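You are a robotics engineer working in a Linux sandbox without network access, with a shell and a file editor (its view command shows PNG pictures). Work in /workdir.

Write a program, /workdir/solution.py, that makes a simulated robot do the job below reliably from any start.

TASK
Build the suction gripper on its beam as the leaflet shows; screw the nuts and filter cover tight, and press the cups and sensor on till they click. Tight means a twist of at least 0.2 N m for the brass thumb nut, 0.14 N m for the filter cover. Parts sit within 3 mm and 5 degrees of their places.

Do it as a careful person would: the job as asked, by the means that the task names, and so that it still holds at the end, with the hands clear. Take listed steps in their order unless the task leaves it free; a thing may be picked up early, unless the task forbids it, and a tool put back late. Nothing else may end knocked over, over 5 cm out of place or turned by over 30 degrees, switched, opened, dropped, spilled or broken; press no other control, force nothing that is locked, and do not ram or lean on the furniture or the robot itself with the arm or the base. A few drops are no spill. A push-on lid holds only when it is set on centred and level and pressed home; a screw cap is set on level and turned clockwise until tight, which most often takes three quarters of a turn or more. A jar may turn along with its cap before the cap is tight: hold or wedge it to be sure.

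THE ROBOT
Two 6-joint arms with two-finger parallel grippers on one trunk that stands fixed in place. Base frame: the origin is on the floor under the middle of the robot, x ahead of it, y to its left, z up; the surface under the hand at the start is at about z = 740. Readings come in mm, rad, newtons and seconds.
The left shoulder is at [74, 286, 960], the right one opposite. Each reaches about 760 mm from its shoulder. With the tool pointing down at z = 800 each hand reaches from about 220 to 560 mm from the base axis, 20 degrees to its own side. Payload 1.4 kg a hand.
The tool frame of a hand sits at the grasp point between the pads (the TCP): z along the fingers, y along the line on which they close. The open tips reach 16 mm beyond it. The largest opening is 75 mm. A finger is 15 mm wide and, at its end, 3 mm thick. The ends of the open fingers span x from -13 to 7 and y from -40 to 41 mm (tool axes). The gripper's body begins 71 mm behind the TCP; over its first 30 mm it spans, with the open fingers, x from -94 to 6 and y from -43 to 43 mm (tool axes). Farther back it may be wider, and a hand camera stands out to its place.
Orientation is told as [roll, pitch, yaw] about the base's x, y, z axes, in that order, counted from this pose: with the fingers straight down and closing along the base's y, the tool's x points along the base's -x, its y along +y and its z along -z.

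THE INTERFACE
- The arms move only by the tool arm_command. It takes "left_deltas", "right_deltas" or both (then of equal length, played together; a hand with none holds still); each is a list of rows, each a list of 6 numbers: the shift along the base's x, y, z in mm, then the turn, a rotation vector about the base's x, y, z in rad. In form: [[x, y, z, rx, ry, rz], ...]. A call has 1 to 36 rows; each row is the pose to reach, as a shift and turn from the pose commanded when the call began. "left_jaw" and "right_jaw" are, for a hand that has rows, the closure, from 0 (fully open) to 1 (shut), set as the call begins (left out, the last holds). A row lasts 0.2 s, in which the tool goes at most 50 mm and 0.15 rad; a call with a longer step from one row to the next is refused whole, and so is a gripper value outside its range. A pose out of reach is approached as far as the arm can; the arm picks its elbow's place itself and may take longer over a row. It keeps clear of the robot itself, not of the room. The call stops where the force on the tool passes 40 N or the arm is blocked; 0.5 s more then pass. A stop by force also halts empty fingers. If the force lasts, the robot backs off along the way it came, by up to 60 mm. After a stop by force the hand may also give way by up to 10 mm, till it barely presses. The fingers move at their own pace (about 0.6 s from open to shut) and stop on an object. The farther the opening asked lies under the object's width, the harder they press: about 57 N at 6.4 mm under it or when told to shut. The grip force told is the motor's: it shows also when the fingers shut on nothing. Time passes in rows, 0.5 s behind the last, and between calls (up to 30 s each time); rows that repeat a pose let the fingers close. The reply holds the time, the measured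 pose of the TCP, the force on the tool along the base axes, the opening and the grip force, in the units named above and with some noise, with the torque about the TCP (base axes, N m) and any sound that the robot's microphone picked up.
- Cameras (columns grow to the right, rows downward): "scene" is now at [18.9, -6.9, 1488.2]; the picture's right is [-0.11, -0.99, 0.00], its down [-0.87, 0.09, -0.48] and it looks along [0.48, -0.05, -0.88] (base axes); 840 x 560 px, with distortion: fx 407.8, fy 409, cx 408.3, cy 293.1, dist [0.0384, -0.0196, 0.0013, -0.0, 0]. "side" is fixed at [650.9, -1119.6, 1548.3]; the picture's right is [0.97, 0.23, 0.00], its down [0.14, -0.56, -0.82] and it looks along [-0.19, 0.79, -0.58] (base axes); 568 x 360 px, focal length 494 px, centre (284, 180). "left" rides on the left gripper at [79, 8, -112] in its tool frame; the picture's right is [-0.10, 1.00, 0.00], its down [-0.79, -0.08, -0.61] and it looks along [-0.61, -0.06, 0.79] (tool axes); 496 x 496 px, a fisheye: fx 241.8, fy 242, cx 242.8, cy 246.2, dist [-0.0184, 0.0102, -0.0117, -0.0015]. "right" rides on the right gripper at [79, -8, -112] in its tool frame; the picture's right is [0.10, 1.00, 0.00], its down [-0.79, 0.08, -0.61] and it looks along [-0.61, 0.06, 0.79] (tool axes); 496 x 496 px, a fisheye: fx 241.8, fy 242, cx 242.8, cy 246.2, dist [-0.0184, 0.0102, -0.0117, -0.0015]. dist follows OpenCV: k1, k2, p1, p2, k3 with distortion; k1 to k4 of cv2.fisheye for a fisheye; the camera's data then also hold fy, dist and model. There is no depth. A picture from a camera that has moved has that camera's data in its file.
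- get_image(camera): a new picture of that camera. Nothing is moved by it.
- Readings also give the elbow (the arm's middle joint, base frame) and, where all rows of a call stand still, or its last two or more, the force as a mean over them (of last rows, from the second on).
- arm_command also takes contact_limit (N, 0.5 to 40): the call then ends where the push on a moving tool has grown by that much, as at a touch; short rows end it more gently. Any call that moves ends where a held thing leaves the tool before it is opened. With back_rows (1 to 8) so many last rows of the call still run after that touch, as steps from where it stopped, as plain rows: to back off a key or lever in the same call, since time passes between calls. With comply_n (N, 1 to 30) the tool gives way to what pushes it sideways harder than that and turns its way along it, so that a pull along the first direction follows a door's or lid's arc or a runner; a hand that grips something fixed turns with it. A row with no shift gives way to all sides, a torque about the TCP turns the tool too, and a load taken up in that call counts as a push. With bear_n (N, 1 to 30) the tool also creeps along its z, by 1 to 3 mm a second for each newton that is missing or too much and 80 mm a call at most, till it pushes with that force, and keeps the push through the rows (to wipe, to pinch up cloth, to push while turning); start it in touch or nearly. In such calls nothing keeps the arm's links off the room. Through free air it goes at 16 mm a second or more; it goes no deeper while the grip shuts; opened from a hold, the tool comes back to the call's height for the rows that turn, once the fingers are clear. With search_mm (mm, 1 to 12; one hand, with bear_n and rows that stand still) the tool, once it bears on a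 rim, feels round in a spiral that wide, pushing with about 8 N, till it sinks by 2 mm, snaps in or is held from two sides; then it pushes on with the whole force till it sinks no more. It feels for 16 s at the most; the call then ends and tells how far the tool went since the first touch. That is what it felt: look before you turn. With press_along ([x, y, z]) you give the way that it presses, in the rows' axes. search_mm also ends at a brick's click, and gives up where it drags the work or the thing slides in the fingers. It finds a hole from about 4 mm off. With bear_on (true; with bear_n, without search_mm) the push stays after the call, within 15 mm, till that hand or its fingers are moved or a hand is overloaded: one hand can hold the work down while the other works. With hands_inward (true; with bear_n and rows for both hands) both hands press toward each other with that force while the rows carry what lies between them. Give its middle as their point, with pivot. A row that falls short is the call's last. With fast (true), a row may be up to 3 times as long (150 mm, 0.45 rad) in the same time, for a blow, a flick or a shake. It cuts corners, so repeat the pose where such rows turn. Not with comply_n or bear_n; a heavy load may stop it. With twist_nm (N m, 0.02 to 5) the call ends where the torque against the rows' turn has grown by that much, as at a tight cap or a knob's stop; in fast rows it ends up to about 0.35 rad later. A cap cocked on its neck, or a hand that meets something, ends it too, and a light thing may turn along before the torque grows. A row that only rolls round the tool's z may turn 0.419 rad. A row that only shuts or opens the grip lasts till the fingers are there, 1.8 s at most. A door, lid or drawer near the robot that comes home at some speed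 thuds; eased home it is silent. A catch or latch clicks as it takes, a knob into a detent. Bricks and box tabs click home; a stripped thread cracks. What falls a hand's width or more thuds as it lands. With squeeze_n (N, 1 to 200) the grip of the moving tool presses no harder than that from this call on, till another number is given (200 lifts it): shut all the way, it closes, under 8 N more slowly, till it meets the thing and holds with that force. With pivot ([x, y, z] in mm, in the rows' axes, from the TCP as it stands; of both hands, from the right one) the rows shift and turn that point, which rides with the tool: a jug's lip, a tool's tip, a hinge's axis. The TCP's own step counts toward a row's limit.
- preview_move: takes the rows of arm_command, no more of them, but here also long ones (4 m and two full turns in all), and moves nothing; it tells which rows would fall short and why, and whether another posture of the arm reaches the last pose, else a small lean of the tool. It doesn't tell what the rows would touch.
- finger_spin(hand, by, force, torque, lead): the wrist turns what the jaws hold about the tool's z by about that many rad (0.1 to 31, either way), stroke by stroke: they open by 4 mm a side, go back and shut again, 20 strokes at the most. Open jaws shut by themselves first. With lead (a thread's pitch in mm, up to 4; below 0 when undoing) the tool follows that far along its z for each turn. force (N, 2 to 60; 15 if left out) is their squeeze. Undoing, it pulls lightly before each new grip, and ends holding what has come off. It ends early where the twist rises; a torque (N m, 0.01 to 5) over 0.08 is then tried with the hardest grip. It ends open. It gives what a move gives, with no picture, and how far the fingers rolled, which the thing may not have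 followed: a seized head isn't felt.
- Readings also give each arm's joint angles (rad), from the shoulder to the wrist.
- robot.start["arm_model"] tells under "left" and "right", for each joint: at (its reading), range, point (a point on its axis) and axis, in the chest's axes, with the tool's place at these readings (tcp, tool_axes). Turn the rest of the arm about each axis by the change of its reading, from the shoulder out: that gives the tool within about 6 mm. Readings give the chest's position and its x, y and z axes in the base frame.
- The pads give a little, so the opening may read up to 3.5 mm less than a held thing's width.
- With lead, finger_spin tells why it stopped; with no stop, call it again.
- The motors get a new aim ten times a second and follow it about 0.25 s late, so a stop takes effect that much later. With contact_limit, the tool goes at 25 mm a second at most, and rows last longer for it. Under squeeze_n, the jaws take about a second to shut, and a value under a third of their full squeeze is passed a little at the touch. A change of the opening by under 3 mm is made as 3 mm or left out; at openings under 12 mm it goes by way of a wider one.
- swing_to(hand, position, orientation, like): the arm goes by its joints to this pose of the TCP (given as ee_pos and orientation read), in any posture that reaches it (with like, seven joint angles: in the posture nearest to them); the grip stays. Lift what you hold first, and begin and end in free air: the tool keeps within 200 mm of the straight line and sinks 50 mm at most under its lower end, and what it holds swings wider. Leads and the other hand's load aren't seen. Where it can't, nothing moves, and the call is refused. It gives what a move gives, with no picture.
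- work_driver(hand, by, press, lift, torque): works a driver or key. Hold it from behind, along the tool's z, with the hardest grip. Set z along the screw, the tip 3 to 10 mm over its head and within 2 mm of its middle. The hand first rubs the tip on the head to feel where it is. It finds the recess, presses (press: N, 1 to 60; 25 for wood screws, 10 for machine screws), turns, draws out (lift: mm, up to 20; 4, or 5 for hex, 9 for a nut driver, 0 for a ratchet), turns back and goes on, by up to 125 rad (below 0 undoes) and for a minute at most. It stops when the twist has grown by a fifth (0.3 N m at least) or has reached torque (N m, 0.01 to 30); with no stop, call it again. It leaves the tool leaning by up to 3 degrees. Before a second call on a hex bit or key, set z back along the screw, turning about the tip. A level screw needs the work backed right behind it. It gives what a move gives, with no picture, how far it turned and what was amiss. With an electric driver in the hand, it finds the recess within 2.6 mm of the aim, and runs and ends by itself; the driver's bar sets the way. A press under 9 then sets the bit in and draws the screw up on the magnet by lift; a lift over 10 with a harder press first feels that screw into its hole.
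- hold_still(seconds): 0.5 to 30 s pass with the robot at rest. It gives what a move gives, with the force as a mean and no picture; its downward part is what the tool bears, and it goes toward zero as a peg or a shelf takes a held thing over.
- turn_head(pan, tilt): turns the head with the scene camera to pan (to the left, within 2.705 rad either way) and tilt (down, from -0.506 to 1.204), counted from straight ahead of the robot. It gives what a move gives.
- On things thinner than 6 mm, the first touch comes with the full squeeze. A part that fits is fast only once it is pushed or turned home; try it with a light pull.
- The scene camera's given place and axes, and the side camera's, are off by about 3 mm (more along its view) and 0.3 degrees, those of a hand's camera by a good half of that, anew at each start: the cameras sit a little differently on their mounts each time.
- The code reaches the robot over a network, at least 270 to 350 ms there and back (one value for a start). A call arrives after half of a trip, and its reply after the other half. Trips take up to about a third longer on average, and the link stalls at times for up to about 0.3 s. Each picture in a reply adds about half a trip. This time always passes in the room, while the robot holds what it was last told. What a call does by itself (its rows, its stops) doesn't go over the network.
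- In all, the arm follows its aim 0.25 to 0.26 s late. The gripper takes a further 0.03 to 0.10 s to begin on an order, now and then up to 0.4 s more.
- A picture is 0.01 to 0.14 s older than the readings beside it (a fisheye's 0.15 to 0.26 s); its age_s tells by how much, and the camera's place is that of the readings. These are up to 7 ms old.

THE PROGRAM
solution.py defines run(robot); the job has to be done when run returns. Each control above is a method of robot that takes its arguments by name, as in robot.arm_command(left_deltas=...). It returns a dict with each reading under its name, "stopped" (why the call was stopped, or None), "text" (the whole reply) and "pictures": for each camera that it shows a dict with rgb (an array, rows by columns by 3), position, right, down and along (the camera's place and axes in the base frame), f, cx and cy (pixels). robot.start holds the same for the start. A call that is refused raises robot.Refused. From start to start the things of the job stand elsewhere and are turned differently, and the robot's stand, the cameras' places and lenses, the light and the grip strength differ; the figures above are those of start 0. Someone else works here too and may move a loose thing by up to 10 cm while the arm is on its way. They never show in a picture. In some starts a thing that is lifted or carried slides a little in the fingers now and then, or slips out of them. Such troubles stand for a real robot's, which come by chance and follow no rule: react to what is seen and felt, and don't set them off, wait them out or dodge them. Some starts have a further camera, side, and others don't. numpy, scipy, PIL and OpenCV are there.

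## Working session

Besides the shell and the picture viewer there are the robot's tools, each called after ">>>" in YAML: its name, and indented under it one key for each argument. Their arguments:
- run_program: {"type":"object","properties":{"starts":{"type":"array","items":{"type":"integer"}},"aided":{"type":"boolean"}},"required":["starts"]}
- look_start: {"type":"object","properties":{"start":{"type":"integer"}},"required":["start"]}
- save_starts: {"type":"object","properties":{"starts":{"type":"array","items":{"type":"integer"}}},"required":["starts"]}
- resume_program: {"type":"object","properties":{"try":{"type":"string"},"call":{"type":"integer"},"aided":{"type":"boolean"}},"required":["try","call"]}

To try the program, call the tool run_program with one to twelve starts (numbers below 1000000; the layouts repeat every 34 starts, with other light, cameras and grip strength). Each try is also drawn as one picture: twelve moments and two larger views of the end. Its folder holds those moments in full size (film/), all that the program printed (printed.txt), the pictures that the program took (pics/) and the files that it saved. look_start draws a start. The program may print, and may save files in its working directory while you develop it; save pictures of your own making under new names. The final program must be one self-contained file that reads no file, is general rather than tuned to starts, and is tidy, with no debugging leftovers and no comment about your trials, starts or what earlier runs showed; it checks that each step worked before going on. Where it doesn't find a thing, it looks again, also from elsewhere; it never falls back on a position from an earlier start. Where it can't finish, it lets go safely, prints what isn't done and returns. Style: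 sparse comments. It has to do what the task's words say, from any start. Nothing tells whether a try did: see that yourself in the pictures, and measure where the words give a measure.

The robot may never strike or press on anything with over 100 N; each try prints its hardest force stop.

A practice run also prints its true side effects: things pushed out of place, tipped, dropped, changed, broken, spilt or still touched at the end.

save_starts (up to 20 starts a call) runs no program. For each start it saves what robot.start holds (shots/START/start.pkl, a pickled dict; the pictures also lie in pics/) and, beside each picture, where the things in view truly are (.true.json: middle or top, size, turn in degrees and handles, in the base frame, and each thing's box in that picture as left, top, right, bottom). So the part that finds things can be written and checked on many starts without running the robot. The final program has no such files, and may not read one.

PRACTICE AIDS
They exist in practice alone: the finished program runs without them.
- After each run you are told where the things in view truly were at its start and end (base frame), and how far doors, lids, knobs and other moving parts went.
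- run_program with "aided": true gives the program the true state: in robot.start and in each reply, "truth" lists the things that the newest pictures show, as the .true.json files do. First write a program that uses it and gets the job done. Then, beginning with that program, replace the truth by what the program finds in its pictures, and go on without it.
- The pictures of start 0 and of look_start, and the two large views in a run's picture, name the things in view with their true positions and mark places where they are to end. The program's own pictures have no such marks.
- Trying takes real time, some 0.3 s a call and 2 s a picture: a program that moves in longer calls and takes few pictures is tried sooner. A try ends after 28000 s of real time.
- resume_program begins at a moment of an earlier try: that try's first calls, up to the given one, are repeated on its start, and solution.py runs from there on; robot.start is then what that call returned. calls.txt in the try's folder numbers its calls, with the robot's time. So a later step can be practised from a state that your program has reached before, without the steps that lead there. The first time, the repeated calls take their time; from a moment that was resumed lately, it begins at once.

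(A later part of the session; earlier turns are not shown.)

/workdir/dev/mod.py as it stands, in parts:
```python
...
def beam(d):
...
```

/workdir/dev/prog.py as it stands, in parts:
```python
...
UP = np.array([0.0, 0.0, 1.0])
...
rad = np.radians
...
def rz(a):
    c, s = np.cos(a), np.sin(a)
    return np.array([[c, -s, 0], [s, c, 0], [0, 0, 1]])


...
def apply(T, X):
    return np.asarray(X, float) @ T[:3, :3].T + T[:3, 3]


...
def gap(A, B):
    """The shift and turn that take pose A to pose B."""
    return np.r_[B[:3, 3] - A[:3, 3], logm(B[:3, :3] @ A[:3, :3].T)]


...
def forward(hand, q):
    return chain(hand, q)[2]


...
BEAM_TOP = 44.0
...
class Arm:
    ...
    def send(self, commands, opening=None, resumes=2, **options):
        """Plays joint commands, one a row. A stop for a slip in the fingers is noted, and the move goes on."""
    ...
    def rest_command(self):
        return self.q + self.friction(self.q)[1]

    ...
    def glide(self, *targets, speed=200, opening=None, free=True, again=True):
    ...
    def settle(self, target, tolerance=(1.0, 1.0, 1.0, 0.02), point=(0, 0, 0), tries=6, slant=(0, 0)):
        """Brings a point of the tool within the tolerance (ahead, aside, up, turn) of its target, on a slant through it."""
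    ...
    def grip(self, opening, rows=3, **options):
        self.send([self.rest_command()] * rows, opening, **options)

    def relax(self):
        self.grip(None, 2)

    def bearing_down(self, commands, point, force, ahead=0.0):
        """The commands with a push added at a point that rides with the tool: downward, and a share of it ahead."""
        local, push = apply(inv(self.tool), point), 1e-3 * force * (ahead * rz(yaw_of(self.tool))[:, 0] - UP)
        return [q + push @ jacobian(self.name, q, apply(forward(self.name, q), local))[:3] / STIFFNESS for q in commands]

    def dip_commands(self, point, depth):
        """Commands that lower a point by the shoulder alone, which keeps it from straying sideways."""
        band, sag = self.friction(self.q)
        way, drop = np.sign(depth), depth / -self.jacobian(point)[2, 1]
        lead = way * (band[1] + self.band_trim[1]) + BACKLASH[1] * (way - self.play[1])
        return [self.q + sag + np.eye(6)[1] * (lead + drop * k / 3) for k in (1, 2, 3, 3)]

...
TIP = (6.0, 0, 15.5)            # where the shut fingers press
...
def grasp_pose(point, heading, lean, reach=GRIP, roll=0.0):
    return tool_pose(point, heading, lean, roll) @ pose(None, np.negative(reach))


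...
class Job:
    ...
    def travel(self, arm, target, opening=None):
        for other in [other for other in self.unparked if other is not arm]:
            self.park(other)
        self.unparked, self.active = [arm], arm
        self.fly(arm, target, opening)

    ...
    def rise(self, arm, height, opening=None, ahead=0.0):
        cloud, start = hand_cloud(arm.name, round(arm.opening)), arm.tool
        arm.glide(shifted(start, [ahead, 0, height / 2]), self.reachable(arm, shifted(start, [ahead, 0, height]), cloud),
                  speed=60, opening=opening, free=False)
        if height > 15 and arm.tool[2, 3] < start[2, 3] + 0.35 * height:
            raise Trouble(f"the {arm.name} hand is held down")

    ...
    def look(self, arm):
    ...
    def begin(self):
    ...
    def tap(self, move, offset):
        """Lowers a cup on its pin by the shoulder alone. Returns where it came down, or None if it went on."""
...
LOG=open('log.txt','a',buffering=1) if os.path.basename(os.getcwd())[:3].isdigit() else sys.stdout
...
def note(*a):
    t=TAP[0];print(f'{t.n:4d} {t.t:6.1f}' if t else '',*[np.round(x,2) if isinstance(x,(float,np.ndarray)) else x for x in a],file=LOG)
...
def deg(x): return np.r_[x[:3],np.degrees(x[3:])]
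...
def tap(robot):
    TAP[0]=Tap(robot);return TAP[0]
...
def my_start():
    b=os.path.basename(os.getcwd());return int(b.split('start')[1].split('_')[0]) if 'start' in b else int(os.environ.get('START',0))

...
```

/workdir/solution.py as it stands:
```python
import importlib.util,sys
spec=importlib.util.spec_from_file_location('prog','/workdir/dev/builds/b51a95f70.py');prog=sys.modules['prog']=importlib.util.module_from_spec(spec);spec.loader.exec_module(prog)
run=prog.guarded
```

```bash
cd /workdir; cat > dev/x/press.py <<'EOF'

def guarded(robot):
    import traceback
    try:
        robot=tap(robot);job=Job(robot);job.begin();w=job.world
        k=my_start()
        cases={5:[(0,92,-22,30),(0,92,-30,12),(1,-92,37,30),(1,-92,30,12)],33:[(0,92,-80,30),(0,92,-30,20),(1,-92,30,50),(1,-92,-30,30)]}[k]
        for n,y,h,l in cases:
            arm=job.arms[n];p=apply(w.beam.T,[0,y,BEAM_TOP])
            at=lambda dz:grasp_pose(p+UP*dz,rad(h),rad(l),TIP)
            job.travel(arm,at(20));arm.grip(0,4,squeeze_n=10);job.look(arm);arm.glide(at(3),speed=40);arm.settle(at(2),(0.8,0.6,1,0.03),TIP)
            arm.send(arm.dip_commands(apply(arm.tool,TIP),4))
            rest,point=arm.rest_command(),apply(arm.tool,TIP);note('CASE',arm.name,h,l,arm.force)
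            for force in (8,14,17,21,25,29,35):
                q=arm.bearing_down([rest],point,force,0.15)[0]
                d=gap(arm.tool,forward(arm.name,q))
                try: r=arm.send([q]*5,resumes=0)
                except Trouble as e: r=arm.reply;note('T',e)
                note(' F',force,'cmd',deg(d),'dq',q-arm.q,'moved',(apply(arm.tool,TIP)-point)@rz(rad(h)),'force',arm.force@rz(rad(h)),'load',arm.load)
                if r['stopped']: break
            for f in (20,10,0):
                try: arm.send(arm.bearing_down([rest]*2,point,f))
                except Trouble: pass
            arm.relax();job.rise(arm,30)
    except Exception as e:
        traceback.print_exc(file=LOG);print('EXC',repr(e)[:200])
EOF
python3 build.py dev/x/press.py
```

```text
(no output)
```

>>> run_program:
  starts: [5,33]
  aided: true

```text
start 5: the program ran to its end; ended at 215 s after 107 calls; force stops 0; side effects: none; picture: runs/044_start5/film.png
truly, at the start (base frame, mm): blue cross arm middle [414.0, 165.0, 763.0], turned 175.0 degrees; blue cross arm middle [315.0, 80.0, 763.0], turned 171.0 degrees; blue cross arm middle [272.0, 241.0, 763.0], turned -25.0 degrees; blue cross arm middle [331.0, 411.0, 763.0], turned 127.0 degrees; white filter element middle [574.0, -32.0, 751.0], turned 8.0 degrees; brass thumb nut middle [582.0, 92.0, 747.0], turned 153.0 degrees; red suction cup middle [340.0, 253.0, 751.0], turned 54.0 degrees; red suction cup middle [344.0, 185.0, 751.0], turned 167.0 degrees; brass thumb nut middle [369.0, 322.0, 747.0], turned -162.0 degrees; red suction cup middle [403.0, -150.0, 751.0], turned 152.0 degrees; red suction cup middle [529.0, -364.0, 751.0], turned 101.0 degrees; brass thumb nut middle [619.0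, 263.0, 747.0], turned 99.0 degrees; red suction cup middle [333.0, -341.0, 751.0], turned 122.0 degrees; red suction cup middle [591.0, 12.0, 751.0], turned -13.0 degrees; brass thumb nut middle [616.0, 352.0, 747.0], turned -140.0 degrees; red suction cup middle [417.0, 30.0, 751.0], turned 50.0 degrees
truly, at the end (base frame, mm): blue cross arm middle [414.0, 165.0, 763.0], turned 175.0 degrees; blue cross arm middle [315.0, 80.0, 763.0], turned 171.0 degrees; blue cross arm middle [272.0, 241.0, 763.0], turned -25.0 degrees; blue cross arm middle [331.0, 411.0, 763.0], turned 127.0 degrees; white filter element middle [574.0, -32.0, 751.0], turned 8.0 degrees; brass thumb nut middle [582.0, 92.0, 747.0], turned 153.0 degrees; red suction cup middle [340.0, 253.0, 751.0], turned 54.0 degrees; red suction cup middle [344.0, 185.0, 751.0], turned 167.0 degrees; brass thumb nut middle [369.0, 322.0, 747.0], turned -162.0 degrees; red suction cup middle [403.0, -150.0, 751.0], turned 152.0 degrees; red suction cup middle [529.0, -364.0, 751.0], turned 101.0 degrees; brass thumb nut middle [619.0, 263.0, 747.0], turned 99.0 degrees; red suction cup middle [333.0, -341.0, 751.0], turned 122.0 degrees; red suction cup middle [591.0, 12.0, 751.0], turned -13.0 degrees; brass thumb nut middle [616.0, 352.0, 747.0], turned -140.0 degrees; red suction cup middle [417.0, 30.0, 751.0], turned 50.0 degrees

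start 33: the program ran to its end; ended at 213 s after 103 calls; force stops 0; side effects: none; picture: runs/044_start33/film.png
truly, at the start (base frame, mm): blue cross arm middle [200.0, 148.0, 763.0], turned -177.0 degrees; blue cross arm middle [326.0, 67.0, 763.0], turned 172.0 degrees; blue cross arm middle [256.0, 195.0, 763.0], turned 9.0 degrees; blue cross arm middle [294.0, 356.0, 763.0], turned 86.0 degrees; white filter element middle [357.0, -233.0, 751.0], turned -1.0 degrees; brass thumb nut middle [383.0, 157.0, 747.0], turned -135.0 degrees; red suction cup middle [510.0, -31.0, 751.0], turned 60.0 degrees; red suction cup middle [351.0, -181.0, 751.0], turned 57.0 degrees; brass thumb nut middle [514.0, 129.0, 747.0], turned -137.0 degrees; red suction cup middle [375.0, 87.0, 751.0], turned 170.0 degrees; red suction cup middle [585.0, -339.0, 751.0], turned 82.0 degrees; brass thumb nut middle [526.0, 359.0, 747.0], turned 99.0 degrees; red suction cup middle [282.0, -34.0, 751.0], turned 135.0 degrees; red suction cup middle [244.0, -351.0, 751.0], turned 140.0 degrees; brass thumb nut middle [255.0, 69.0, 747.0], turned -89.0 degrees; red suction cup middle [249.0, -130.0, 759.0], turned -14.0 degrees
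truly, at the end (base frame, mm): blue cross arm middle [200.0, 148.0, 763.0], turned -177.0 degrees; blue cross arm middle [326.0, 67.0, 763.0], turned 172.0 degrees; blue cross arm middle [256.0, 195.0, 763.0], turned 9.0 degrees; blue cross arm middle [294.0, 356.0, 763.0], turned 86.0 degrees; white filter element middle [357.0, -233.0, 751.0], turned -1.0 degrees; brass thumb nut middle [383.0, 157.0, 747.0], turned -135.0 degrees; red suction cup middle [510.0, -31.0, 751.0], turned 60.0 degrees; red suction cup middle [351.0, -181.0, 751.0], turned 57.0 degrees; brass thumb nut middle [514.0, 129.0, 747.0], turned -137.0 degrees; red suction cup middle [375.0, 87.0, 751.0], turned 170.0 degrees; red suction cup middle [585.0, -339.0, 751.0], turned 82.0 degrees; brass thumb nut middle [526.0, 359.0, 747.0], turned 99.0 degrees; red suction cup middle [282.0, -34.0, 751.0], turned 135.0 degrees; red suction cup middle [244.0, -351.0, 751.0], turned 140.0 degrees; brass thumb nut middle [255.0, 69.0, 747.0], turned -89.0 degrees; red suction cup middle [249.0, -130.0, 759.0], turned -14.0 degrees
```

```bash
cd /workdir; for s in 5 33; do grep -A100 CASE runs/044_start$s/log.txt | grep -v " look \|search" | sed -E 's/ +/ /g' | cut -c1-330; done
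```

```text
 38 91.0 CASE left -22 30 [-3.3 1.6 3.1]
 39 92.9 F 8 cmd [-27.51 7.99 -25.35 -0.91 6.18 2.38] dq [-0. 0.03 0.02 0.04 0. -0. ] moved [-0.15 0.1 -0.12] force [-1.02 0.35 5.72] load [-0.17 -2.38 -1.27 -0.23 -0.02 0.03]
 40 94.8 F 14 cmd [-45.93 16.39 -44.15 1.13 10.22 2.66] dq [-0. 0.07 0.04 0.07 0.01 -0. ] moved [-0.33 0.1 -0.57] force [-0.52 0.31 9.35] load [-0.14 -4.06 -2.48 -0.62 -0.01 0. ]
 41 96.6 F 17 cmd [-55.46 20.75 -52.55 2.16 12.21 2.73] dq [-0. 0.08 0.05 0.08 0.01 -0. ] moved [-0.69 0.1 -1.47] force [-1.24 -0.14 13.17] load [ 0.07 -5.66 -3.33 -0.78 -0.15 0.05]
 42 98.5 F 21 cmd [-68.55 26.69 -62.81 3.54 14.86 2.83] dq [-0. 0.1 0.06 0.1 0.01 -0. ] moved [-0.98 0.22 -1.56] force [-1.74 0.01 17.31] load [ 0.01 -7.36 -4.28 -0.95 -0.14 0.04]
 43 100.3 F 25 cmd [-82. 32.72 -73.06 4.91 17.56 2.96] dq [-0. 0.12 0.07 0.12 0.01 -0. ] moved [-2.08 0.59 -2.71] force [-3.45 -0.16 21.73] load [ 0.08 -9.08 -4.92 -0.94 -0.16 0.06]
 44 102.2 F 29 cmd [-95.99 38.85 -81.6 6.27 20.27 3. ] dq [-0. 0.13 0.08 0.14 0.02 -0.01] moved [-5.01 0.95 -7.47] force [-3.57 -0.37 24.68] load [ 0.2 -10.34 -5.66 -1.13 -0.2 0.03]
 45 104.0 F 35 cmd [-118.59 48.6 -89.76 8.39 24.53 3.09] dq [ 0. 0.16 0.1 0.18 0.02 -0.01] moved [ -8.04 1.23 -10.35] force [-4.78 -0.59 30.1 ] load [ 0.3 -12.44 -6.62 -1.21 -0.29 0.06]
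 55 120.6 CASE left -30 12 [-1.3 0. 0.6]
 56 122.5 F 8 cmd [ -9.98 1.89 -20.01 -1.6 2.35 3.42] dq [-0. 0.04 0.01 -0.03 0. -0. ] moved [-0.16 -0.02 -0.48] force [-0.25 0.1 4.81] load [-0.06 -2.07 -1.03 0.1 0.01 0. ]
 57 124.3 F 14 cmd [-15.21 4.14 -37.02 -0.88 3.62 3.37] dq [ 0. 0.07 0.03 -0.05 0. -0. ] moved [-0.33 -0.05 -0.93] force [-1.58 -0.02 10.59] load [-0.08 -4.43 -1.98 0.42 -0.04 0.02]
 58 126.2 F 17 cmd [-18.08 5.36 -45.25 -0.53 4.23 3.34] dq [ 0. 0.08 0.04 -0.05 0. -0. ] moved [-0.18 -0.02 -1.83] force [-1.27 -0.34 14.13] load [ 0.07 -6.03 -2.88 0.39 -0.12 0.06]
 59 128.1 F 21 cmd [-22.37 7.19 -55.8 -0.06 5.07 3.31] dq [ 0. 0.1 0.04 -0.07 0. -0. ] moved [-0.87 0.07 -2.31] force [-1.8 -0.26 18.13] load [ 0.05 -7.75 -3.69 0.49 -0.15 0.02]
 60 130.0 F 25 cmd [-26.8 8.97 -66.77 0.4 5.94 3.27] dq [ 0. 0.12 0.05 -0.08 0.01 -0. ] moved [-0.72 0.09 -3.21] force [-2.95 -0.34 21.73] load [-0.05 -9.13 -4.13 0.81 -0.12 0.09]
 61 131.8 F 29 cmd [-31.73 11.07 -77.08 0.88 6.8 3.23] dq [ 0. 0.14 0.06 -0.09 0.01 -0.01] moved [-0.77 0.45 -3.21] force [-3.63 -0.65 25.49] load [ 0.08 -10.74 -4.85 0.93 -0.15 0.08]
 62 133.8 F 35 cmd [-39.52 14.3 -93.66 1.58 8.11 3.16] dq [ 0. 0.16 0.08 -0.11 0.01 -0. ] moved [-2.9 -0.78 -8.86] force [-4.44 -0.73 30.05] load [ 0.08 -12.55 -5.53 1.23 -0.22 0.09]
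 77 162.6 CASE right 37 30 [-0.6 -0.7 1.9]
 78 164.5 F 8 cmd [-26.03 -8.88 -21.06 -0.65 2.19 0.09] dq [-0. 0.04 0.02 0.06 0. -0. ] moved [-0.93 0.19 -1.05] force [ 1.65 -0.02 5.41] load [ 0.1 -2.75 -2.21 -0.84 -0.06 0.01]
 79 166.3 F 14 cmd [-46.92 -20. -42.72 -3.29 6.9 0.09] dq [ 0. 0.07 0.04 0.1 0.01 -0. ] moved [-2.4 0.42 -3.49] force [ 1.03 -0.08 11.68] load [-0.01 -5.62 -3.93 -1.32 -0.03 0.01]
 80 168.2 F 17 cmd [-57.63 -25.68 -50.99 -4.56 9.19 0.06] dq [ 0. 0.09 0.05 0.12 0.01 -0. ] moved [-2.75 0.47 -4.41] force [ 1.16 0.01 13.46] load [ 0.09 -6.5 -4.53 -1.54 -0.12 -0.02]
 81 170.1 F 21 cmd [-73.03 -33.88 -63.01 -6.35 12.4 0.04] dq [-0. 0.11 0.06 0.15 0.01 -0. ] moved [-4.04 0.77 -5.39] force [ 0.04 0.28 16.38] load [ 0.11 -7.64 -4.96 -1.51 -0.16 0.05]
 82 171.9 F 25 cmd [-88.74 -42.36 -73.98 -8.18 15.6 0.11] dq [-0. 0.13 0.07 0.18 0.01 -0. ] moved [-5.93 1.06 -7.46] force [ 0.29 -0.21 19.97] load [-0.1 -9.4 -6.19 -1.95 -0.11 0.01]
 83 173.8 F 29 cmd [-105.14 -51.12 -82.69 -10.06 18.96 0.08] dq [-0. 0.15 0.08 0.22 0.01 -0. ] moved [ -8.35 1.51 -12.14] force [-0.5 0.03 23.9 ] load [ -0.07 -11.04 -6.98 -2.07 -0.16 0.06]
 84 175.5 ! stopped=stopped in row 5 (right hand): the arm was blocked (hand on something outside); the commanded pose is now the measured one stopped in row 5 (right hand)=the arm was blocked (hand on something outside); the commanded pose is now the measured one
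 84 175.5 F 35 cmd [-130.93 -64.99 -91.45 -12.89 23.98 0.03] dq [0. 0.2 0.11 0.28 0.01 0. ] moved [-1.94 0.52 -2.85] force [-0.26 -0.29 28.07] load [ -0.18 -13.25 -8.65 -2.73 -0.12 -0.01]
 95 194.1 CASE right 30 12 [-6.2 -2.8 3.2]
 96 195.9 F 8 cmd [-11.2 4.78 -19.1 1.56 -1.22 0.76] dq [ 0. 0.04 0.01 -0.01 0. -0. ] moved [-0.22 0. -0.83] force [-0.14 -0.34 6.77] load [-0.15 -3.13 -1.67 -0.04 0.05 -0.03]
 97 197.8 F 14 cmd [-19.82 -0.17 -38.23 0.36 0.85 0.76] dq [ 0. 0.07 0.03 -0.01 0. -0. ] moved [-0.62 0.01 -2.31] force [-0.69 -0.31 11.42] load [-0.18 -5.22 -2.67 0.05 0.02 0.02]
 98 199.6 F 17 cmd [-24.38 -2.79 -46.58 -0.21 1.85 0.75] dq [ 0. 0.09 0.04 -0.01 0. -0. ] moved [-0.46 0.01 -3.23] force [-2.08 0.02 14.32] load [-0.03 -6.39 -3. 0.32 -0.04 0.05]
 99 201.6 F 21 cmd [-31.01 -6.59 -58.46 -1.04 3.27 0.76] dq [ 0. 0.11 0.05 -0.02 0. -0. ] moved [-0.82 0.01 -4.16] force [-1.73 0.17 18.03] load [ 0.05 -8.18 -4.04 0.2 -0.04 0.05]
 100 203.4 F 25 cmd [-37.87 -10.51 -70.15 -1.84 4.67 0.76] dq [-0. 0.13 0.06 -0.02 0. -0. ] moved [-0.85 0.01 -5.54] force [-1.94 -0.37 21.73] load [-0.2 -9.94 -4.97 0.15 -0.01 0.02]
 101 205.2 F 29 cmd [-45.17 -14.68 -81.07 -2.66 6.08 0.76] dq [-0. 0.15 0.07 -0.03 0. -0. ] moved [-2.53 0.04 -7.43] force [-1.51 -0.1 25.62] load [ -0.03 -11.77 -6.03 0.04 -0.04 -0. ]
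 102 207.1 F 35 cmd [-56.95 -21.41 -97.29 -3.96 8.34 0.75] dq [ 0. 0.17 0.09 -0.02 0. -0. ] moved [ -4.62 0.07 -13.87] force [-0.81 0.09 29.73] load [ 0. -13.77 -7.18 -0.1 -0.05 0.06]
 35 87.2 CASE left -80 30 [-2.2 1.2 2.6]
 36 89.0 F 8 cmd [-19.89 -0.81 -20.71 3.62 0.42 -1.9 ] dq [0. 0.04 0.02 0.04 0.01 0. ] moved [ 0.66 -0.64 0. ] force [-0.93 1.02 6.29] load [-0.63 -2.69 -1.78 -0.42 0.06 -0.04]
 37 90.9 F 14 cmd [-37.47 8.55 -38.39 5.84 4.29 -1.99] dq [0.01 0.07 0.04 0.06 0.01 0. ] moved [-0.25 -1.82 -2.21] force [-0.94 0.42 11.59] load [-0.42 -4.81 -2.97 -0.56 -0.17 -0.03]
 38 92.7 F 17 cmd [-46.18 12.93 -44.65 6.92 6.08 -2.05] dq [0.01 0.08 0.05 0.08 0.01 0.01] moved [ 0.22 -2.65 -2.27] force [-1.53 1.01 14.31] load [-0.83 -6.08 -3.85 -0.86 -0.08 -0.07]
 39 94.5 F 21 cmd [-58.62 19.77 -54.92 8.38 8.74 -2.03] dq [0.01 0.1 0.06 0.1 0.02 0.01] moved [-0.56 -3.67 -3.68] force [-2.66 -0.05 18.29] load [-0.86 -7.55 -4.37 -0.76 -0.2 -0.06]
 40 96.4 F 25 cmd [-71.48 26.33 -63.22 9.9 11.27 -2.11] dq [0.01 0.12 0.07 0.12 0.02 0.01] moved [-1.09 -4.45 -4.62] force [-3.33 -0.08 22.32] load [-1.09 -9.15 -5.24 -0.85 -0.18 -0.04]
 41 98.3 F 29 cmd [-84.75 33.25 -71.08 11.47 13.83 -2.3 ] dq [0.01 0.14 0.08 0.14 0.02 0.01] moved [-2.61 -7.44 -8.78] force [-2.88 0.49 24.97] load [ -1.09 -10.31 -6.11 -1.11 -0.27 -0.07]
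 42 100.1 F 35 cmd [-105.49 44.76 -78.42 14.01 17.97 -2.31] dq [0.02 0.16 0.1 0.18 0.03 0.02] moved [ -3.14 -8.73 -11.03] force [-1.66 2.7 28.54] load [ -1.38 -12.18 -7.93 -1.85 -0.27 -0.13]
 52 118.1 CASE left -30 20 [-2.7 2.4 3.3]
 53 119.9 F 8 cmd [-11.85 -4.1 -16.55 2.63 -0.66 -2.06] dq [ 0. 0.04 0.01 0.02 -0. 0. ] moved [-0.25 0.01 -0.44] force [0.49 0.2 6.72] load [-0.11 -2.92 -1.93 -0.4 0.09 -0.01]
 54 121.8 F 14 cmd [-24.05 3.04 -32.98 4.15 2.26 -2.13] dq [ 0. 0.07 0.03 0.03 -0.01 0. ] moved [-0.79 0.03 -1.71] force [-1.07 0.2 10.44] load [-0.1 -4.25 -2.33 -0.18 0.11 -0. ]
 55 123.6 F 17 cmd [-30.33 6.75 -39.89 4.85 3.63 -2.17] dq [ 0. 0.08 0.04 0.03 -0.01 0. ] moved [-1.17 -0.02 -1.96] force [ 0.48 -0.08 14. ] load [ 0.03 -5.99 -3.82 -0.7 0.06 -0.02]
 56 125.4 F 21 cmd [-39.05 11.96 -50.11 5.88 5.58 -2.2 ] dq [ 0. 0.1 0.05 0.04 -0.01 0. ] moved [-1.53 -0.01 -2.81] force [-1.15 0.05 17.41] load [-0.01 -7.23 -4.15 -0.5 0.13 -0.03]
 57 127.5 F 25 cmd [-48.16 17.38 -59.3 6.88 7.5 -2.23] dq [-0. 0.12 0.06 0.05 -0.01 0. ] moved [-1.43 -1.36 -3.58] force [-0.34 0.36 20.95] load [-0.16 -8.84 -5.35 -0.82 0.19 -0.04]
 58 129.4 F 29 cmd [-57.31 23.5 -68.06 7.83 9.5 -2.22] dq [ 0. 0.14 0.07 0.06 -0.02 0. ] moved [-2.39 -1.68 -4.51] force [-2.42 0.53 24.66] load [ -0.17 -10.15 -5.61 -0.55 0.22 -0.08]
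 59 131.2 F 35 cmd [-71.98 32.24 -80.68 9.42 12.53 -2.22] dq [-0. 0.16 0.08 0.07 -0.02 0.01] moved [ -6.36 -1.88 -10.37] force [-0.99 0.32 28.27] load [ -0.1 -11.82 -6.92 -0.96 0.24 -0.09]
 74 160.5 CASE right 30 50 [-1.8 -0.1 3.3]
 75 162.3 F 8 cmd [-27.02 -18.24 -40.19 -2.42 10.85 1.06] dq [0. 0.04 0.02 0.09 0.01 0. ] moved [-0.44 0.06 -0.35] force [-0.44 -0.09 5.15] load [ 0.02 -2.07 -1.38 -0.76 -0.11 -0.06]
 76 164.2 F 14 cmd [-53.8 -30.75 -61.13 -5.33 16.92 0.69] dq [0. 0.06 0.04 0.16 0.02 0. ] moved [-2.27 0.13 -1.77] force [-0.63 0.11 9.53] load [ 0.01 -3.78 -2.52 -1.36 -0.15 0.01]
 77 166.0 F 17 cmd [-67.43 -36.95 -69.56 -6.63 19.8 0.43] dq [0. 0.08 0.04 0.19 0.02 0. ] moved [-2.91 -0.16 -2.26] force [-0.62 0.24 11.66] load [ 0.09 -4.69 -3.18 -1.74 -0.24 0.02]
 78 168.3 ! stopped=stopped in row 5 (right hand): the arm was blocked (hand on something outside); the commanded pose is now the measured one stopped in row 5 (right hand)=the arm was blocked (hand on something outside); the commanded pose is now the measured one
 78 168.3 F 21 cmd [-86.98 -45.8 -80.27 -8.58 23.89 0.27] dq [ 0. 0.1 0.06 0.26 0.03 -0. ] moved [-0.23 -0.51 -0.18] force [-0.93 -0.12 14.72] load [-0.08 -5.66 -3.74 -1.93 -0.22 0.05]
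 79 170.7 ! stopped=stopped in row 5 (right hand): the arm was blocked (hand on something outside); the commanded pose is now the measured one stopped in row 5 (right hand)=the arm was blocked (hand on something outside); the commanded pose is now the measured one
 91 192.3 CASE right -30 30 [-2.1 -1.8 3.4]
 92 194.2 F 8 cmd [-10.25 -18.73 -25.34 -0.66 6.92 -0.71] dq [-0. 0.04 0.01 0.01 -0. 0. ] moved [ 0.11 -0.54 -0.18] force [-0.35 0.73 6.41] load [ 0.3 -2.6 -1.69 -0.27 0.08 0.01]
 93 196.1 F 14 cmd [-22.29 -25.84 -39.87 -1.82 9.78 -0.95] dq [-0.01 0.07 0.03 0.02 -0.01 0. ] moved [ 0.11 -0.59 -0.18] force [-1.59 1.03 12.22] load [ 0.77 -4.91 -3.01 -0.42 0.04 0.07]
 94 197.9 F 17 cmd [-28.56 -29.63 -46.88 -2.43 11.19 -1.13] dq [-0.01 0.08 0.04 0.03 -0.01 0.01] moved [-0.15 -1.02 -0.27] force [-2.37 0.89 15.17] load [ 1. -5.98 -3.49 -0.35 0.05 0.05]
 95 199.8 F 21 cmd [-37.05 -34.72 -55.87 -3.25 13.06 -1.31] dq [-0.01 0.1 0.05 0.03 -0.01 0. ] moved [-0.19 -1.43 -1.1 ] force [-4.2 -0.12 18.57] load [ 1.41 -7.05 -3.64 -0.04 0.03 -0.03]
 96 201.7 F 25 cmd [-46.06 -39.87 -63.69 -4.08 14.96 -1.47] dq [-0.01 0.12 0.06 0.04 -0.02 0. ] moved [-0.29 -1.97 -1.15] force [-4.48 -1.16 22.97] load [ 1.2 -8.67 -4.35 0.03 0.17 -0. ]
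 97 203.5 F 29 cmd [-55.27 -45.17 -71.85 -4.9 16.9 -1.64] dq [-0.01 0.13 0.07 0.05 -0.02 0. ] moved [-1.72 -4.41 -5.06] force [-5.04 -0.17 25.39] load [ 1.64 -9.66 -5.04 -0.11 0.08 0.01]
 98 205.4 F 35 cmd [-70.55 -53.54 -79.53 -6.19 20.08 -1.85] dq [-0.02 0.16 0.08 0.06 -0.03 0. ] moved [-2.16 -6.94 -7.11] force [-5.61 0.34 31.13] load [ 1.94 -11.93 -6.41 -0.29 0.13 0.03]
```

```bash
cd /workdir; grep -n "def press" -A32 dev/builds/bbbdabfad.py | sed -n 1,40p; grep -n "^PRESS\|^TIP" dev/builds/bbbdabfad.py; cat > tmp/pr.py <<'EOF'
import re,sys,glob
def nums(s): return [float(x) for x in re.findall(r'-?\d+\.?\d*',s)]
for f in sorted(sum([glob.glob(f'/workdir/runs/{r}/log.txt') for r in sys.argv[1:]],[])):
    cur=None;print(f.split('/')[-2])
    for l in open(f):
        b=l[11:].strip()
        if b.startswith('press cup'): cur=dict(n=l[:4],arm=b.split()[2][0],hl=nums(b),F=[])
        elif cur is None: continue
        elif b.startswith('above'): cur['a']=nums(b)
        elif b.startswith('touch'): cur['t']=nums(b)
        elif b.startswith('force'): cur['F'].append(nums(b)[:4])
        elif b.startswith('bear'): cur['F'].append([nums(b)[5]]+nums(b)[:3])
        elif b.startswith('pressed'):
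            print(cur['n'],cur['arm'],cur['hl'],'above',cur['a'],'touch',cur['t'],'last',cur['F'][-1],b.split()[1][0],re.findall(r'\[\(\[(.*?)\]',b));cur=None
EOF
python3 tmp/pr.py 043_start5 043_start29 043_start33 043_start22
```

```text
2317:    def press(self, seat):
2318-        """Presses a part home with the shut fingers."""
2319-        top = seat.shape.hull[:, 2].max()
2320-        arm, heading, lean = Planner(self.world, self.arms).stance(seat.home[:3, 3] + UP * top, seat)
2321-        note('press', seat.kind, arm.name, np.degrees([heading, lean]))
2322-        ahead, seat.tries = (-1, 1.5, -3.5, 0)[seat.tries % 4], seat.tries + 1
2323-
2324-        def above(height):
2325-            point = np.r_[seat.home[:2, 3], seat.p[2] + top + height] + rz(heading)[:, 0] * ahead
2326-            return grasp_pose(point, heading, lean, TIP)
2327-
2328-        self.travel(arm, above(18))
2329-        arm.grip(0, 4, squeeze_n=10)
2330-        self.look(arm)
2331-        arm.glide(above(3), speed=40)
2332-        arm.settle(above(2), (0.8, 0.6, 1, 0.03), TIP)
2333-        note('above', (apply(arm.tool, TIP) - seat.home[:3, 3]) @ rz(heading), seat.p[2] - seat.home[2, 3])
2334-        arm.send(arm.dip_commands(apply(arm.tool, TIP), 6))
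2335-        note('touch', (apply(arm.tool, TIP) - seat.home[:3, 3]) @ rz(heading))
2336-        seat.fast = arm.snap_down(apply(arm.tool, TIP))
2337-        self.rise(arm, 20)
2338-        arm.grip(50, 3)
2339-        seat.T = seat.home
2340-        height = self.measure(arm, seat)
2341-        note('pressed', seat.fast, height, true_of(seat))
2342-        if not seat.fast or height is None:
2343-            seat.fast = False
2344-            self.examine(seat)
2345-            raise Trouble(f"the {seat.kind} did not click")
2346-        seat.T = seat.home
2347-
2348-    # ---- the whole
2349-
701:PRESS = 26.0                                                # N, for a push fit
1404:TIP = np.array([6.0, 0, 15.5])  # and where the shut fingers press
043_start22
 844 l [-15.0, 30.0] above [0.89, 0.19, 26.49, 1.91] touch [-0.16, 0.19, 22.19] last [21.0, 2.17, 0.0, -4.49] T ['549.0, 167.0, 825.0']
 900 r [22.5, 30.0] above [0.92, -0.13, 28.24, 2.11] touch [-0.19, -0.11, 21.97] last [21.0, 0.83, -0.02, -4.81] T ['549.0, -110.0, 825.0']
 941 r [30.0, 30.0] above [1.14, -0.02, 26.32, 1.81] touch [0.4, -0.03, 21.9] last [21.0, 0.49, -0.36, -4.75] T ['548.0, -18.0, 825.0']
1095 l [-22.5, 30.0] above [1.01, -0.59, 27.45, 2.69] touch [-0.47, -0.51, 22.73] last [29.0, 0.64, -0.03, -2.79] F ['438.0, 166.0, 827.0']
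1118 r [52.5, 40.0] above [-1.62, -0.01, 28.41, 3.19] touch [-1.65, -0.01, 26.45] last [29.0, -3.13, 2.4, -7.81] F ['437.0, 166.0, 827.0']
1140 l [37.5, 30.0] above [3.02, -0.03, 28.33, 2.88] touch [2.45, 0.93, 24.42] last [29.0, 2.01, 4.32, -4.64] F ['438.0, 167.0, 827.0']
1162 l [-82.5, 30.0] above [-0.4, -0.52, 28.45, 3.53] touch [-0.99, -2.11, 23.0] last [29.0, 0.87, -3.97, -5.65] F ['438.0, 167.0, 827.0']
1226 r [45.0, 30.0] above [1.27, 0.23, 28.01, 2.02] touch [-0.15, 0.59, 21.31] last [29.0, -4.58, 1.28, -5.3] F ['437.0, 74.0, 827.0']
1249 l [-30.0, 30.0] above [-1.59, 0.04, 28.13, 2.64] touch [-3.67, 0.14, 22.39] last [29.0, 0.16, -0.0, -4.19] F ['437.0, 74.0, 827.0']
1272 l [-90.0, 30.0] above [3.8, -0.18, 28.38, 2.68] touch [3.59, -0.61, 26.65] last [29.0, 2.71, -4.85, -4.96] F ['437.0, 74.0, 827.0']
1293 l [30.0, 30.0] above [0.42, -0.43, 28.42, 2.44] touch [-0.08, 0.67, 24.12] last [29.0, 1.16, 1.49, -2.95] F ['437.0, 74.0, 827.0']
1387 r [37.5, 30.0] above [0.79, 0.58, 27.75, 2.16] touch [-0.87, 0.58, 21.96] last [29.0, -3.14, 0.72, -5.2] F ['437.0, -19.0, 827.0']
1407 l [-37.5, 30.0] above [-1.19, -0.26, 28.6, 3.03] touch [-2.55, -0.11, 21.8] last [29.0, -0.37, 0.01, -3.5] F ['437.0, -19.0, 827.0']
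1428 l [-97.5, 30.0] above [3.8, 0.35, 26.99, 2.53] touch [3.9, 0.55, 26.11] last [17.0, 14.64, -3.22, -16.91] F ['437.0, -19.0, 827.0']
1451 r [-22.5, 30.0] above [-0.56, -0.59, 26.27, 2.1] touch [-0.87, -1.26, 22.74] last [29.0, -0.39, -13.25, -8.87] F ['437.0, -26.0, 828.0']
1590 l [-45.0, 30.0] above [1.32, 0.05, 29.19, 3.0] touch [0.11, -0.28, 23.71] last [29.0, -1.35, -1.61, -5.32] F ['437.0, -111.0, 827.0']
1615 r [30.0, 30.0] above [-1.29, 0.17, 27.55, 2.89] touch [-2.62, 0.24, 22.01] last [25.0, -4.8, 1.35, -4.43] T ['436.0, -111.0, 825.0']
1672 r [97.5, 50.0] above [1.59, -0.29, 27.17, 2.78] touch [1.87, -0.12, 26.15] last [29.0, -3.86, 6.69, -10.34] F ['437.0, 167.0, 827.0']
1699 r [7.5, 50.0] above [-1.55, -0.0, 29.32, 3.2] touch [-2.61, -1.39, 22.96] last [29.0, -3.78, -2.43, -8.37] F ['438.0, 166.0, 827.0']
1725 l [0.0, 55.0] above [2.65, -0.53, 28.3, 3.47] touch [0.85, 0.34, 22.02] last [21.0, -3.67, 0.03, -4.44] T ['437.0, 166.0, 825.0']
1763 r [97.5, 30.0] above [1.06, 0.34, 26.65, 2.03] touch [0.97, 0.89, 23.6] last [29.0, -0.07, 7.74, -5.79] F []
1784 l [22.5, 30.0] above [-0.77, -0.11, 27.58, 3.05] touch [-1.08, 0.62, 23.16] last [29.0, -0.12, 1.52, -4.26] F []
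043_start29
 854 r [15.0, 30.0] above [0.46, 0.05, 28.3, 2.51] touch [-1.64, 0.02, 21.9] last [21.0, 1.75, 0.02, -5.11] T []
 899 l [-22.5, 30.0] above [1.79, 0.17, 26.57, 1.69] touch [1.18, 0.16, 23.09] last [21.0, 0.49, 0.01, -5.16] T ['548.0, 116.0, 825.0']
 939 r [22.5, 30.0] above [0.52, -0.25, 26.72, 2.46] touch [-0.2, -0.29, 22.72] last [21.0, 1.4, -0.35, -4.46] T ['549.0, -69.0, 825.0']
1028 l [-30.0, 30.0] above [0.78, 0.34, 26.29, 1.86] touch [-0.35, 0.33, 22.13] last [21.0, -0.03, -0.0, -6.47] T ['548.0, 24.0, 825.0']
1069 l [-45.0, 30.0] above [0.79, 0.14, 27.79, 2.49] touch [-0.05, -0.24, 22.31] last [29.0, 3.72, -4.2, -5.48] F ['437.0, -70.0, 827.0']
1091 r [30.0, 30.0] above [-0.87, 0.06, 27.83, 2.63] touch [-2.95, 0.08, 21.72] last [25.0, -4.28, -0.18, -5.03] T ['437.0, -70.0, 825.0']
1130 r [22.5, 30.0] above [1.18, -0.12, 28.34, 3.16] touch [-0.5, -0.14, 23.51] last [29.0, 0.58, -0.03, -1.58] F ['438.0, -162.0, 827.0']
1153 l [-52.5, 40.0] above [-0.67, -0.15, 27.58, 3.62] touch [-1.06, 1.09, 25.93] last [29.0, -4.53, -4.04, -10.03] T ['437.0, -162.0, 825.0']
1270 l [-37.5, 30.0] above [1.15, -0.04, 26.97, 2.2] touch [-0.07, -0.07, 22.42] last [29.0, -0.19, -1.28, -4.86] F ['437.0, 23.0, 827.0']
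1290 r [37.5, 30.0] above [-0.69, 0.33, 27.67, 2.44] touch [-1.65, 0.26, 22.2] last [29.0, -2.89, -0.4, -4.49] F ['437.0, 22.0, 827.0']
1311 r [97.5, 30.0] above [3.21, -0.0, 27.73, 2.99] touch [3.99, 0.6, 26.72] last [29.0, 1.07, 9.12, -6.14] F ['437.0, 23.0, 827.0']
1337 l [22.5, 30.0] above [0.3, -0.2, 28.15, 2.74] touch [-0.53, 1.51, 22.34] last [29.0, -1.04, 2.23, -4.69] F ['437.0, 23.0, 827.0']
1414 l [-22.5, 30.0] above [0.49, 0.05, 27.51, 2.19] touch [-1.13, -0.19, 22.23] last [29.0, -1.18, -0.82, -4.47] F ['437.0, 116.0, 827.0']
1436 r [45.0, 30.0] above [1.68, 0.07, 28.26, 2.59] touch [0.53, 0.37, 22.51] last [29.0, -0.53, -1.23, -3.6] F ['437.0, 116.0, 827.0']
1463 l [-82.5, 30.0] above [2.53, 0.21, 28.03, 2.59] touch [1.6, -1.5, 21.55] last [29.0, -0.07, -3.71, -4.9] F ['437.0, 116.0, 827.0']
1484 l [37.5, 30.0] above [-0.45, -0.34, 27.5, 2.53] touch [-0.96, 1.13, 22.65] last [29.0, -1.44, 2.74, -4.79] F ['437.0, 115.0, 827.0']
1559 l [-97.5, 30.0] above [1.35, -0.42, 26.18, 1.64] touch [1.2, -0.66, 24.82] last [29.0, 7.89, -4.76, -5.57] F ['437.0, 23.0, 827.0']
1580 r [-22.5, 30.0] above [-2.51, 0.32, 26.67, 2.79] touch [-3.48, -1.08, 21.88] last [29.0, -0.0, -2.57, -5.14] F ['437.0, 22.0, 827.0']
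1608 r [52.5, 55.0] above [2.8, 0.0, 26.54, 2.37] touch [1.41, 0.84, 21.96] last [21.0, -1.45, 0.81, -2.04] T ['437.0, 23.0, 825.0']
1704 r [97.5, 40.0] above [0.15, 1.06, 20.23, 2.61] touch [0.38, 0.72, 18.32] last [17.0, -0.99, 3.34, -2.96] T ['437.0, 116.0, 825.0']
043_start33
 819 r [15.0, 30.0] above [1.07, 0.12, 25.69, 1.57] touch [0.93, 0.22, 23.84] last [25.0, 1.39, -1.22, -5.76] T []
 863 r [30.0, 30.0] above [1.65, 0.1, 27.42, 1.72] touch [0.74, 0.16, 22.46] last [21.0, 0.93, -0.61, -5.36] T ['499.0, -69.0, 825.0']
 908 l [-22.5, 30.0] above [1.72, 0.49, 26.72, 1.16] touch [0.86, 0.41, 23.53] last [21.0, -1.0, 0.97, -6.27] T ['499.0, 118.0, 825.0']
1095 l [-30.0, 30.0] above [1.79, -0.06, 25.65, 1.22] touch [1.52, -0.05, 23.75] last [21.0, -0.46, 0.03, -5.75] T ['498.0, 24.0, 825.0']
1128 r [45.0, 30.0] above [1.15, 0.12, 28.0, 2.92] touch [0.03, 0.27, 23.93] last [29.0, 0.16, 2.09, -5.04] F ['387.0, 23.0, 827.0']
1150 l [-37.5, 30.0] above [-1.7, 0.53, 27.95, 2.95] touch [-4.26, 0.73, 21.26] last [29.0, -2.01, -0.22, -4.57] F ['387.0, 23.0, 827.0']
1172 l [-97.5, 30.0] above [3.12, 0.13, 27.25, 2.81] touch [3.82, -0.1, 25.67] last [25.0, 9.76, 2.01, -7.57] T ['387.0, 23.0, 825.0']
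1213 r [22.5, 30.0] above [1.36, 0.0, 27.06, 2.86] touch [0.89, 0.01, 24.03] last [29.0, 2.89, -0.06, -2.95] F ['388.0, -161.0, 827.0']
1234 r [82.5, 30.0] above [-3.28, 5.6, 27.74, 3.59] touch [-3.53, 6.21, 26.02] last [17.0, -0.81, 4.6, -4.88] T ['387.0, -162.0, 825.0']
1279 r [37.5, 30.0] above [0.91, -0.14, 26.3, 2.31] touch [0.35, -0.1, 24.19] last [29.0, 3.0, -0.14, -4.48] F ['388.0, -69.0, 827.0']
1301 l [-45.0, 30.0] above [-1.1, 0.32, 27.41, 3.41] touch [-2.8, 0.37, 20.78] last [29.0, -0.72, -1.6, -3.5] F ['388.0, -69.0, 827.0']
1324 l [-105.0, 30.0] above [3.25, 0.41, 27.0, 2.89] touch [2.52, -0.85, 23.1] last [29.0, 1.57, -5.32, -4.11] F ['388.0, -69.0, 827.0']
1347 r [-22.5, 30.0] above [-0.57, 0.36, 27.1, 1.89] touch [-0.94, -0.32, 22.93] last [29.0, 1.2, -3.02, -5.03] F ['388.0, -70.0, 827.0']
1518 l [-30.0, 30.0] above [1.19, -0.17, 28.72, 3.25] touch [-0.75, -0.15, 23.04] last [25.0, -5.07, -1.43, -4.98] T ['387.0, 114.0, 825.0']
043_start5
 863 r [22.5, 30.0] above [0.69, 0.05, 26.66, 1.98] touch [-0.76, 0.08, 21.98] last [25.0, 1.31, -0.02, -5.45] T ['549.0, -111.0, 825.0']
 934 l [-15.0, 30.0] above [0.55, 0.32, 27.31, 1.36] touch [-0.56, 0.32, 22.86] last [25.0, 1.6, 0.91, -6.09] T ['548.0, 167.0, 825.0']
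1003 r [30.0, 30.0] above [0.79, 0.02, 25.91, 2.05] touch [0.54, 0.02, 24.05] last [21.0, 0.4, -0.51, -6.54] T ['549.0, -19.0, 825.0']
1043 l [-22.5, 30.0] above [0.87, 0.05, 25.64, 1.1] touch [0.04, 0.18, 22.16] last [17.0, 1.35, 0.86, -4.86] T ['548.0, 74.0, 825.0']
1085 r [37.5, 30.0] above [0.2, 0.27, 27.9, 2.63] touch [-1.99, 0.27, 21.3] last [29.0, -1.27, 0.92, -4.55] F ['437.0, -19.0, 827.0']
1108 l [-37.5, 30.0] above [-0.12, -0.11, 31.2, 3.14] touch [-1.87, -0.04, 25.69] last [25.0, -3.42, -0.86, -8.7] T ['437.0, -19.0, 825.0']
1158 l [-22.5, 30.0] above [1.4, 0.02, 27.78, 2.26] touch [0.17, 0.03, 23.9] last [29.0, -0.89, -0.08, -2.89] F ['437.0, 166.0, 827.0']
1180 r [52.5, 40.0] above [-0.72, -0.57, 28.24, 2.98] touch [-1.57, -0.93, 24.33] last [29.0, -4.28, -1.92, -7.28] F ['437.0, 166.0, 827.0']
1202 l [37.5, 30.0] above [3.22, -0.07, 27.72, 2.49] touch [2.7, 0.91, 24.24] last [29.0, -0.59, 2.93, -4.3] F ['437.0, 167.0, 827.0']
1228 l [-82.5, 30.0] above [0.41, 0.17, 27.93, 3.14] touch [0.27, -1.4, 23.31] last [29.0, 2.66, -4.65, -4.63] F ['437.0, 166.0, 827.0']
1332 r [30.0, 30.0] above [0.86, -0.09, 27.48, 2.84] touch [-0.48, -0.02, 22.97] last [29.0, -1.32, 0.8, -4.05] F []
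1357 l [-45.0, 30.0] above [-1.36, -0.05, 28.91, 3.35] touch [-2.7, -0.01, 21.16] last [29.0, -0.44, 1.0, -4.89] F []
1381 r [-30.0, 30.0] above [2.53, -0.39, 26.98, 2.77] touch [2.76, -0.85, 24.96] last [29.0, 0.3, -6.21, -4.53] F []
1402 r [90.0, 30.0] above [0.17, -0.12, 27.57, 3.26] touch [0.02, 1.38, 22.74] last [29.0, -0.83, 4.73, -4.7] F []
1475 r [45.0, 30.0] above [1.43, 0.45, 28.63, 3.0] touch [0.22, 0.44, 23.6] last [21.0, -4.49, 0.99, -5.12] T ['437.0, 74.0, 825.0']
1506 l [-97.5, 40.0] above [1.47, -0.38, 29.25, 3.88] touch [0.4, -2.04, 20.66] last [21.0, 0.23, -0.8, -1.84] T []
1563 r [7.5, 50.0] above [1.38, -0.3, 27.72, 1.99] touch [0.28, -1.76, 19.22] last [29.0, -3.53, -2.85, -4.95] F ['436.0, 166.0, 827.0']
1589 r [97.5, 50.0] above [-1.07, -0.36, 28.35, 2.91] touch [-1.99, 1.01, 21.07] last [29.0, 0.94, 6.06, -5.92] F ['437.0, 166.0, 827.0']
1613 l [0.0, 55.0] above [3.05, 0.28, 28.06, 2.75] touch [1.54, 1.42, 22.73] last [25.0, -2.2, 0.76, -2.76] T ['437.0, 166.0, 825.0']
```

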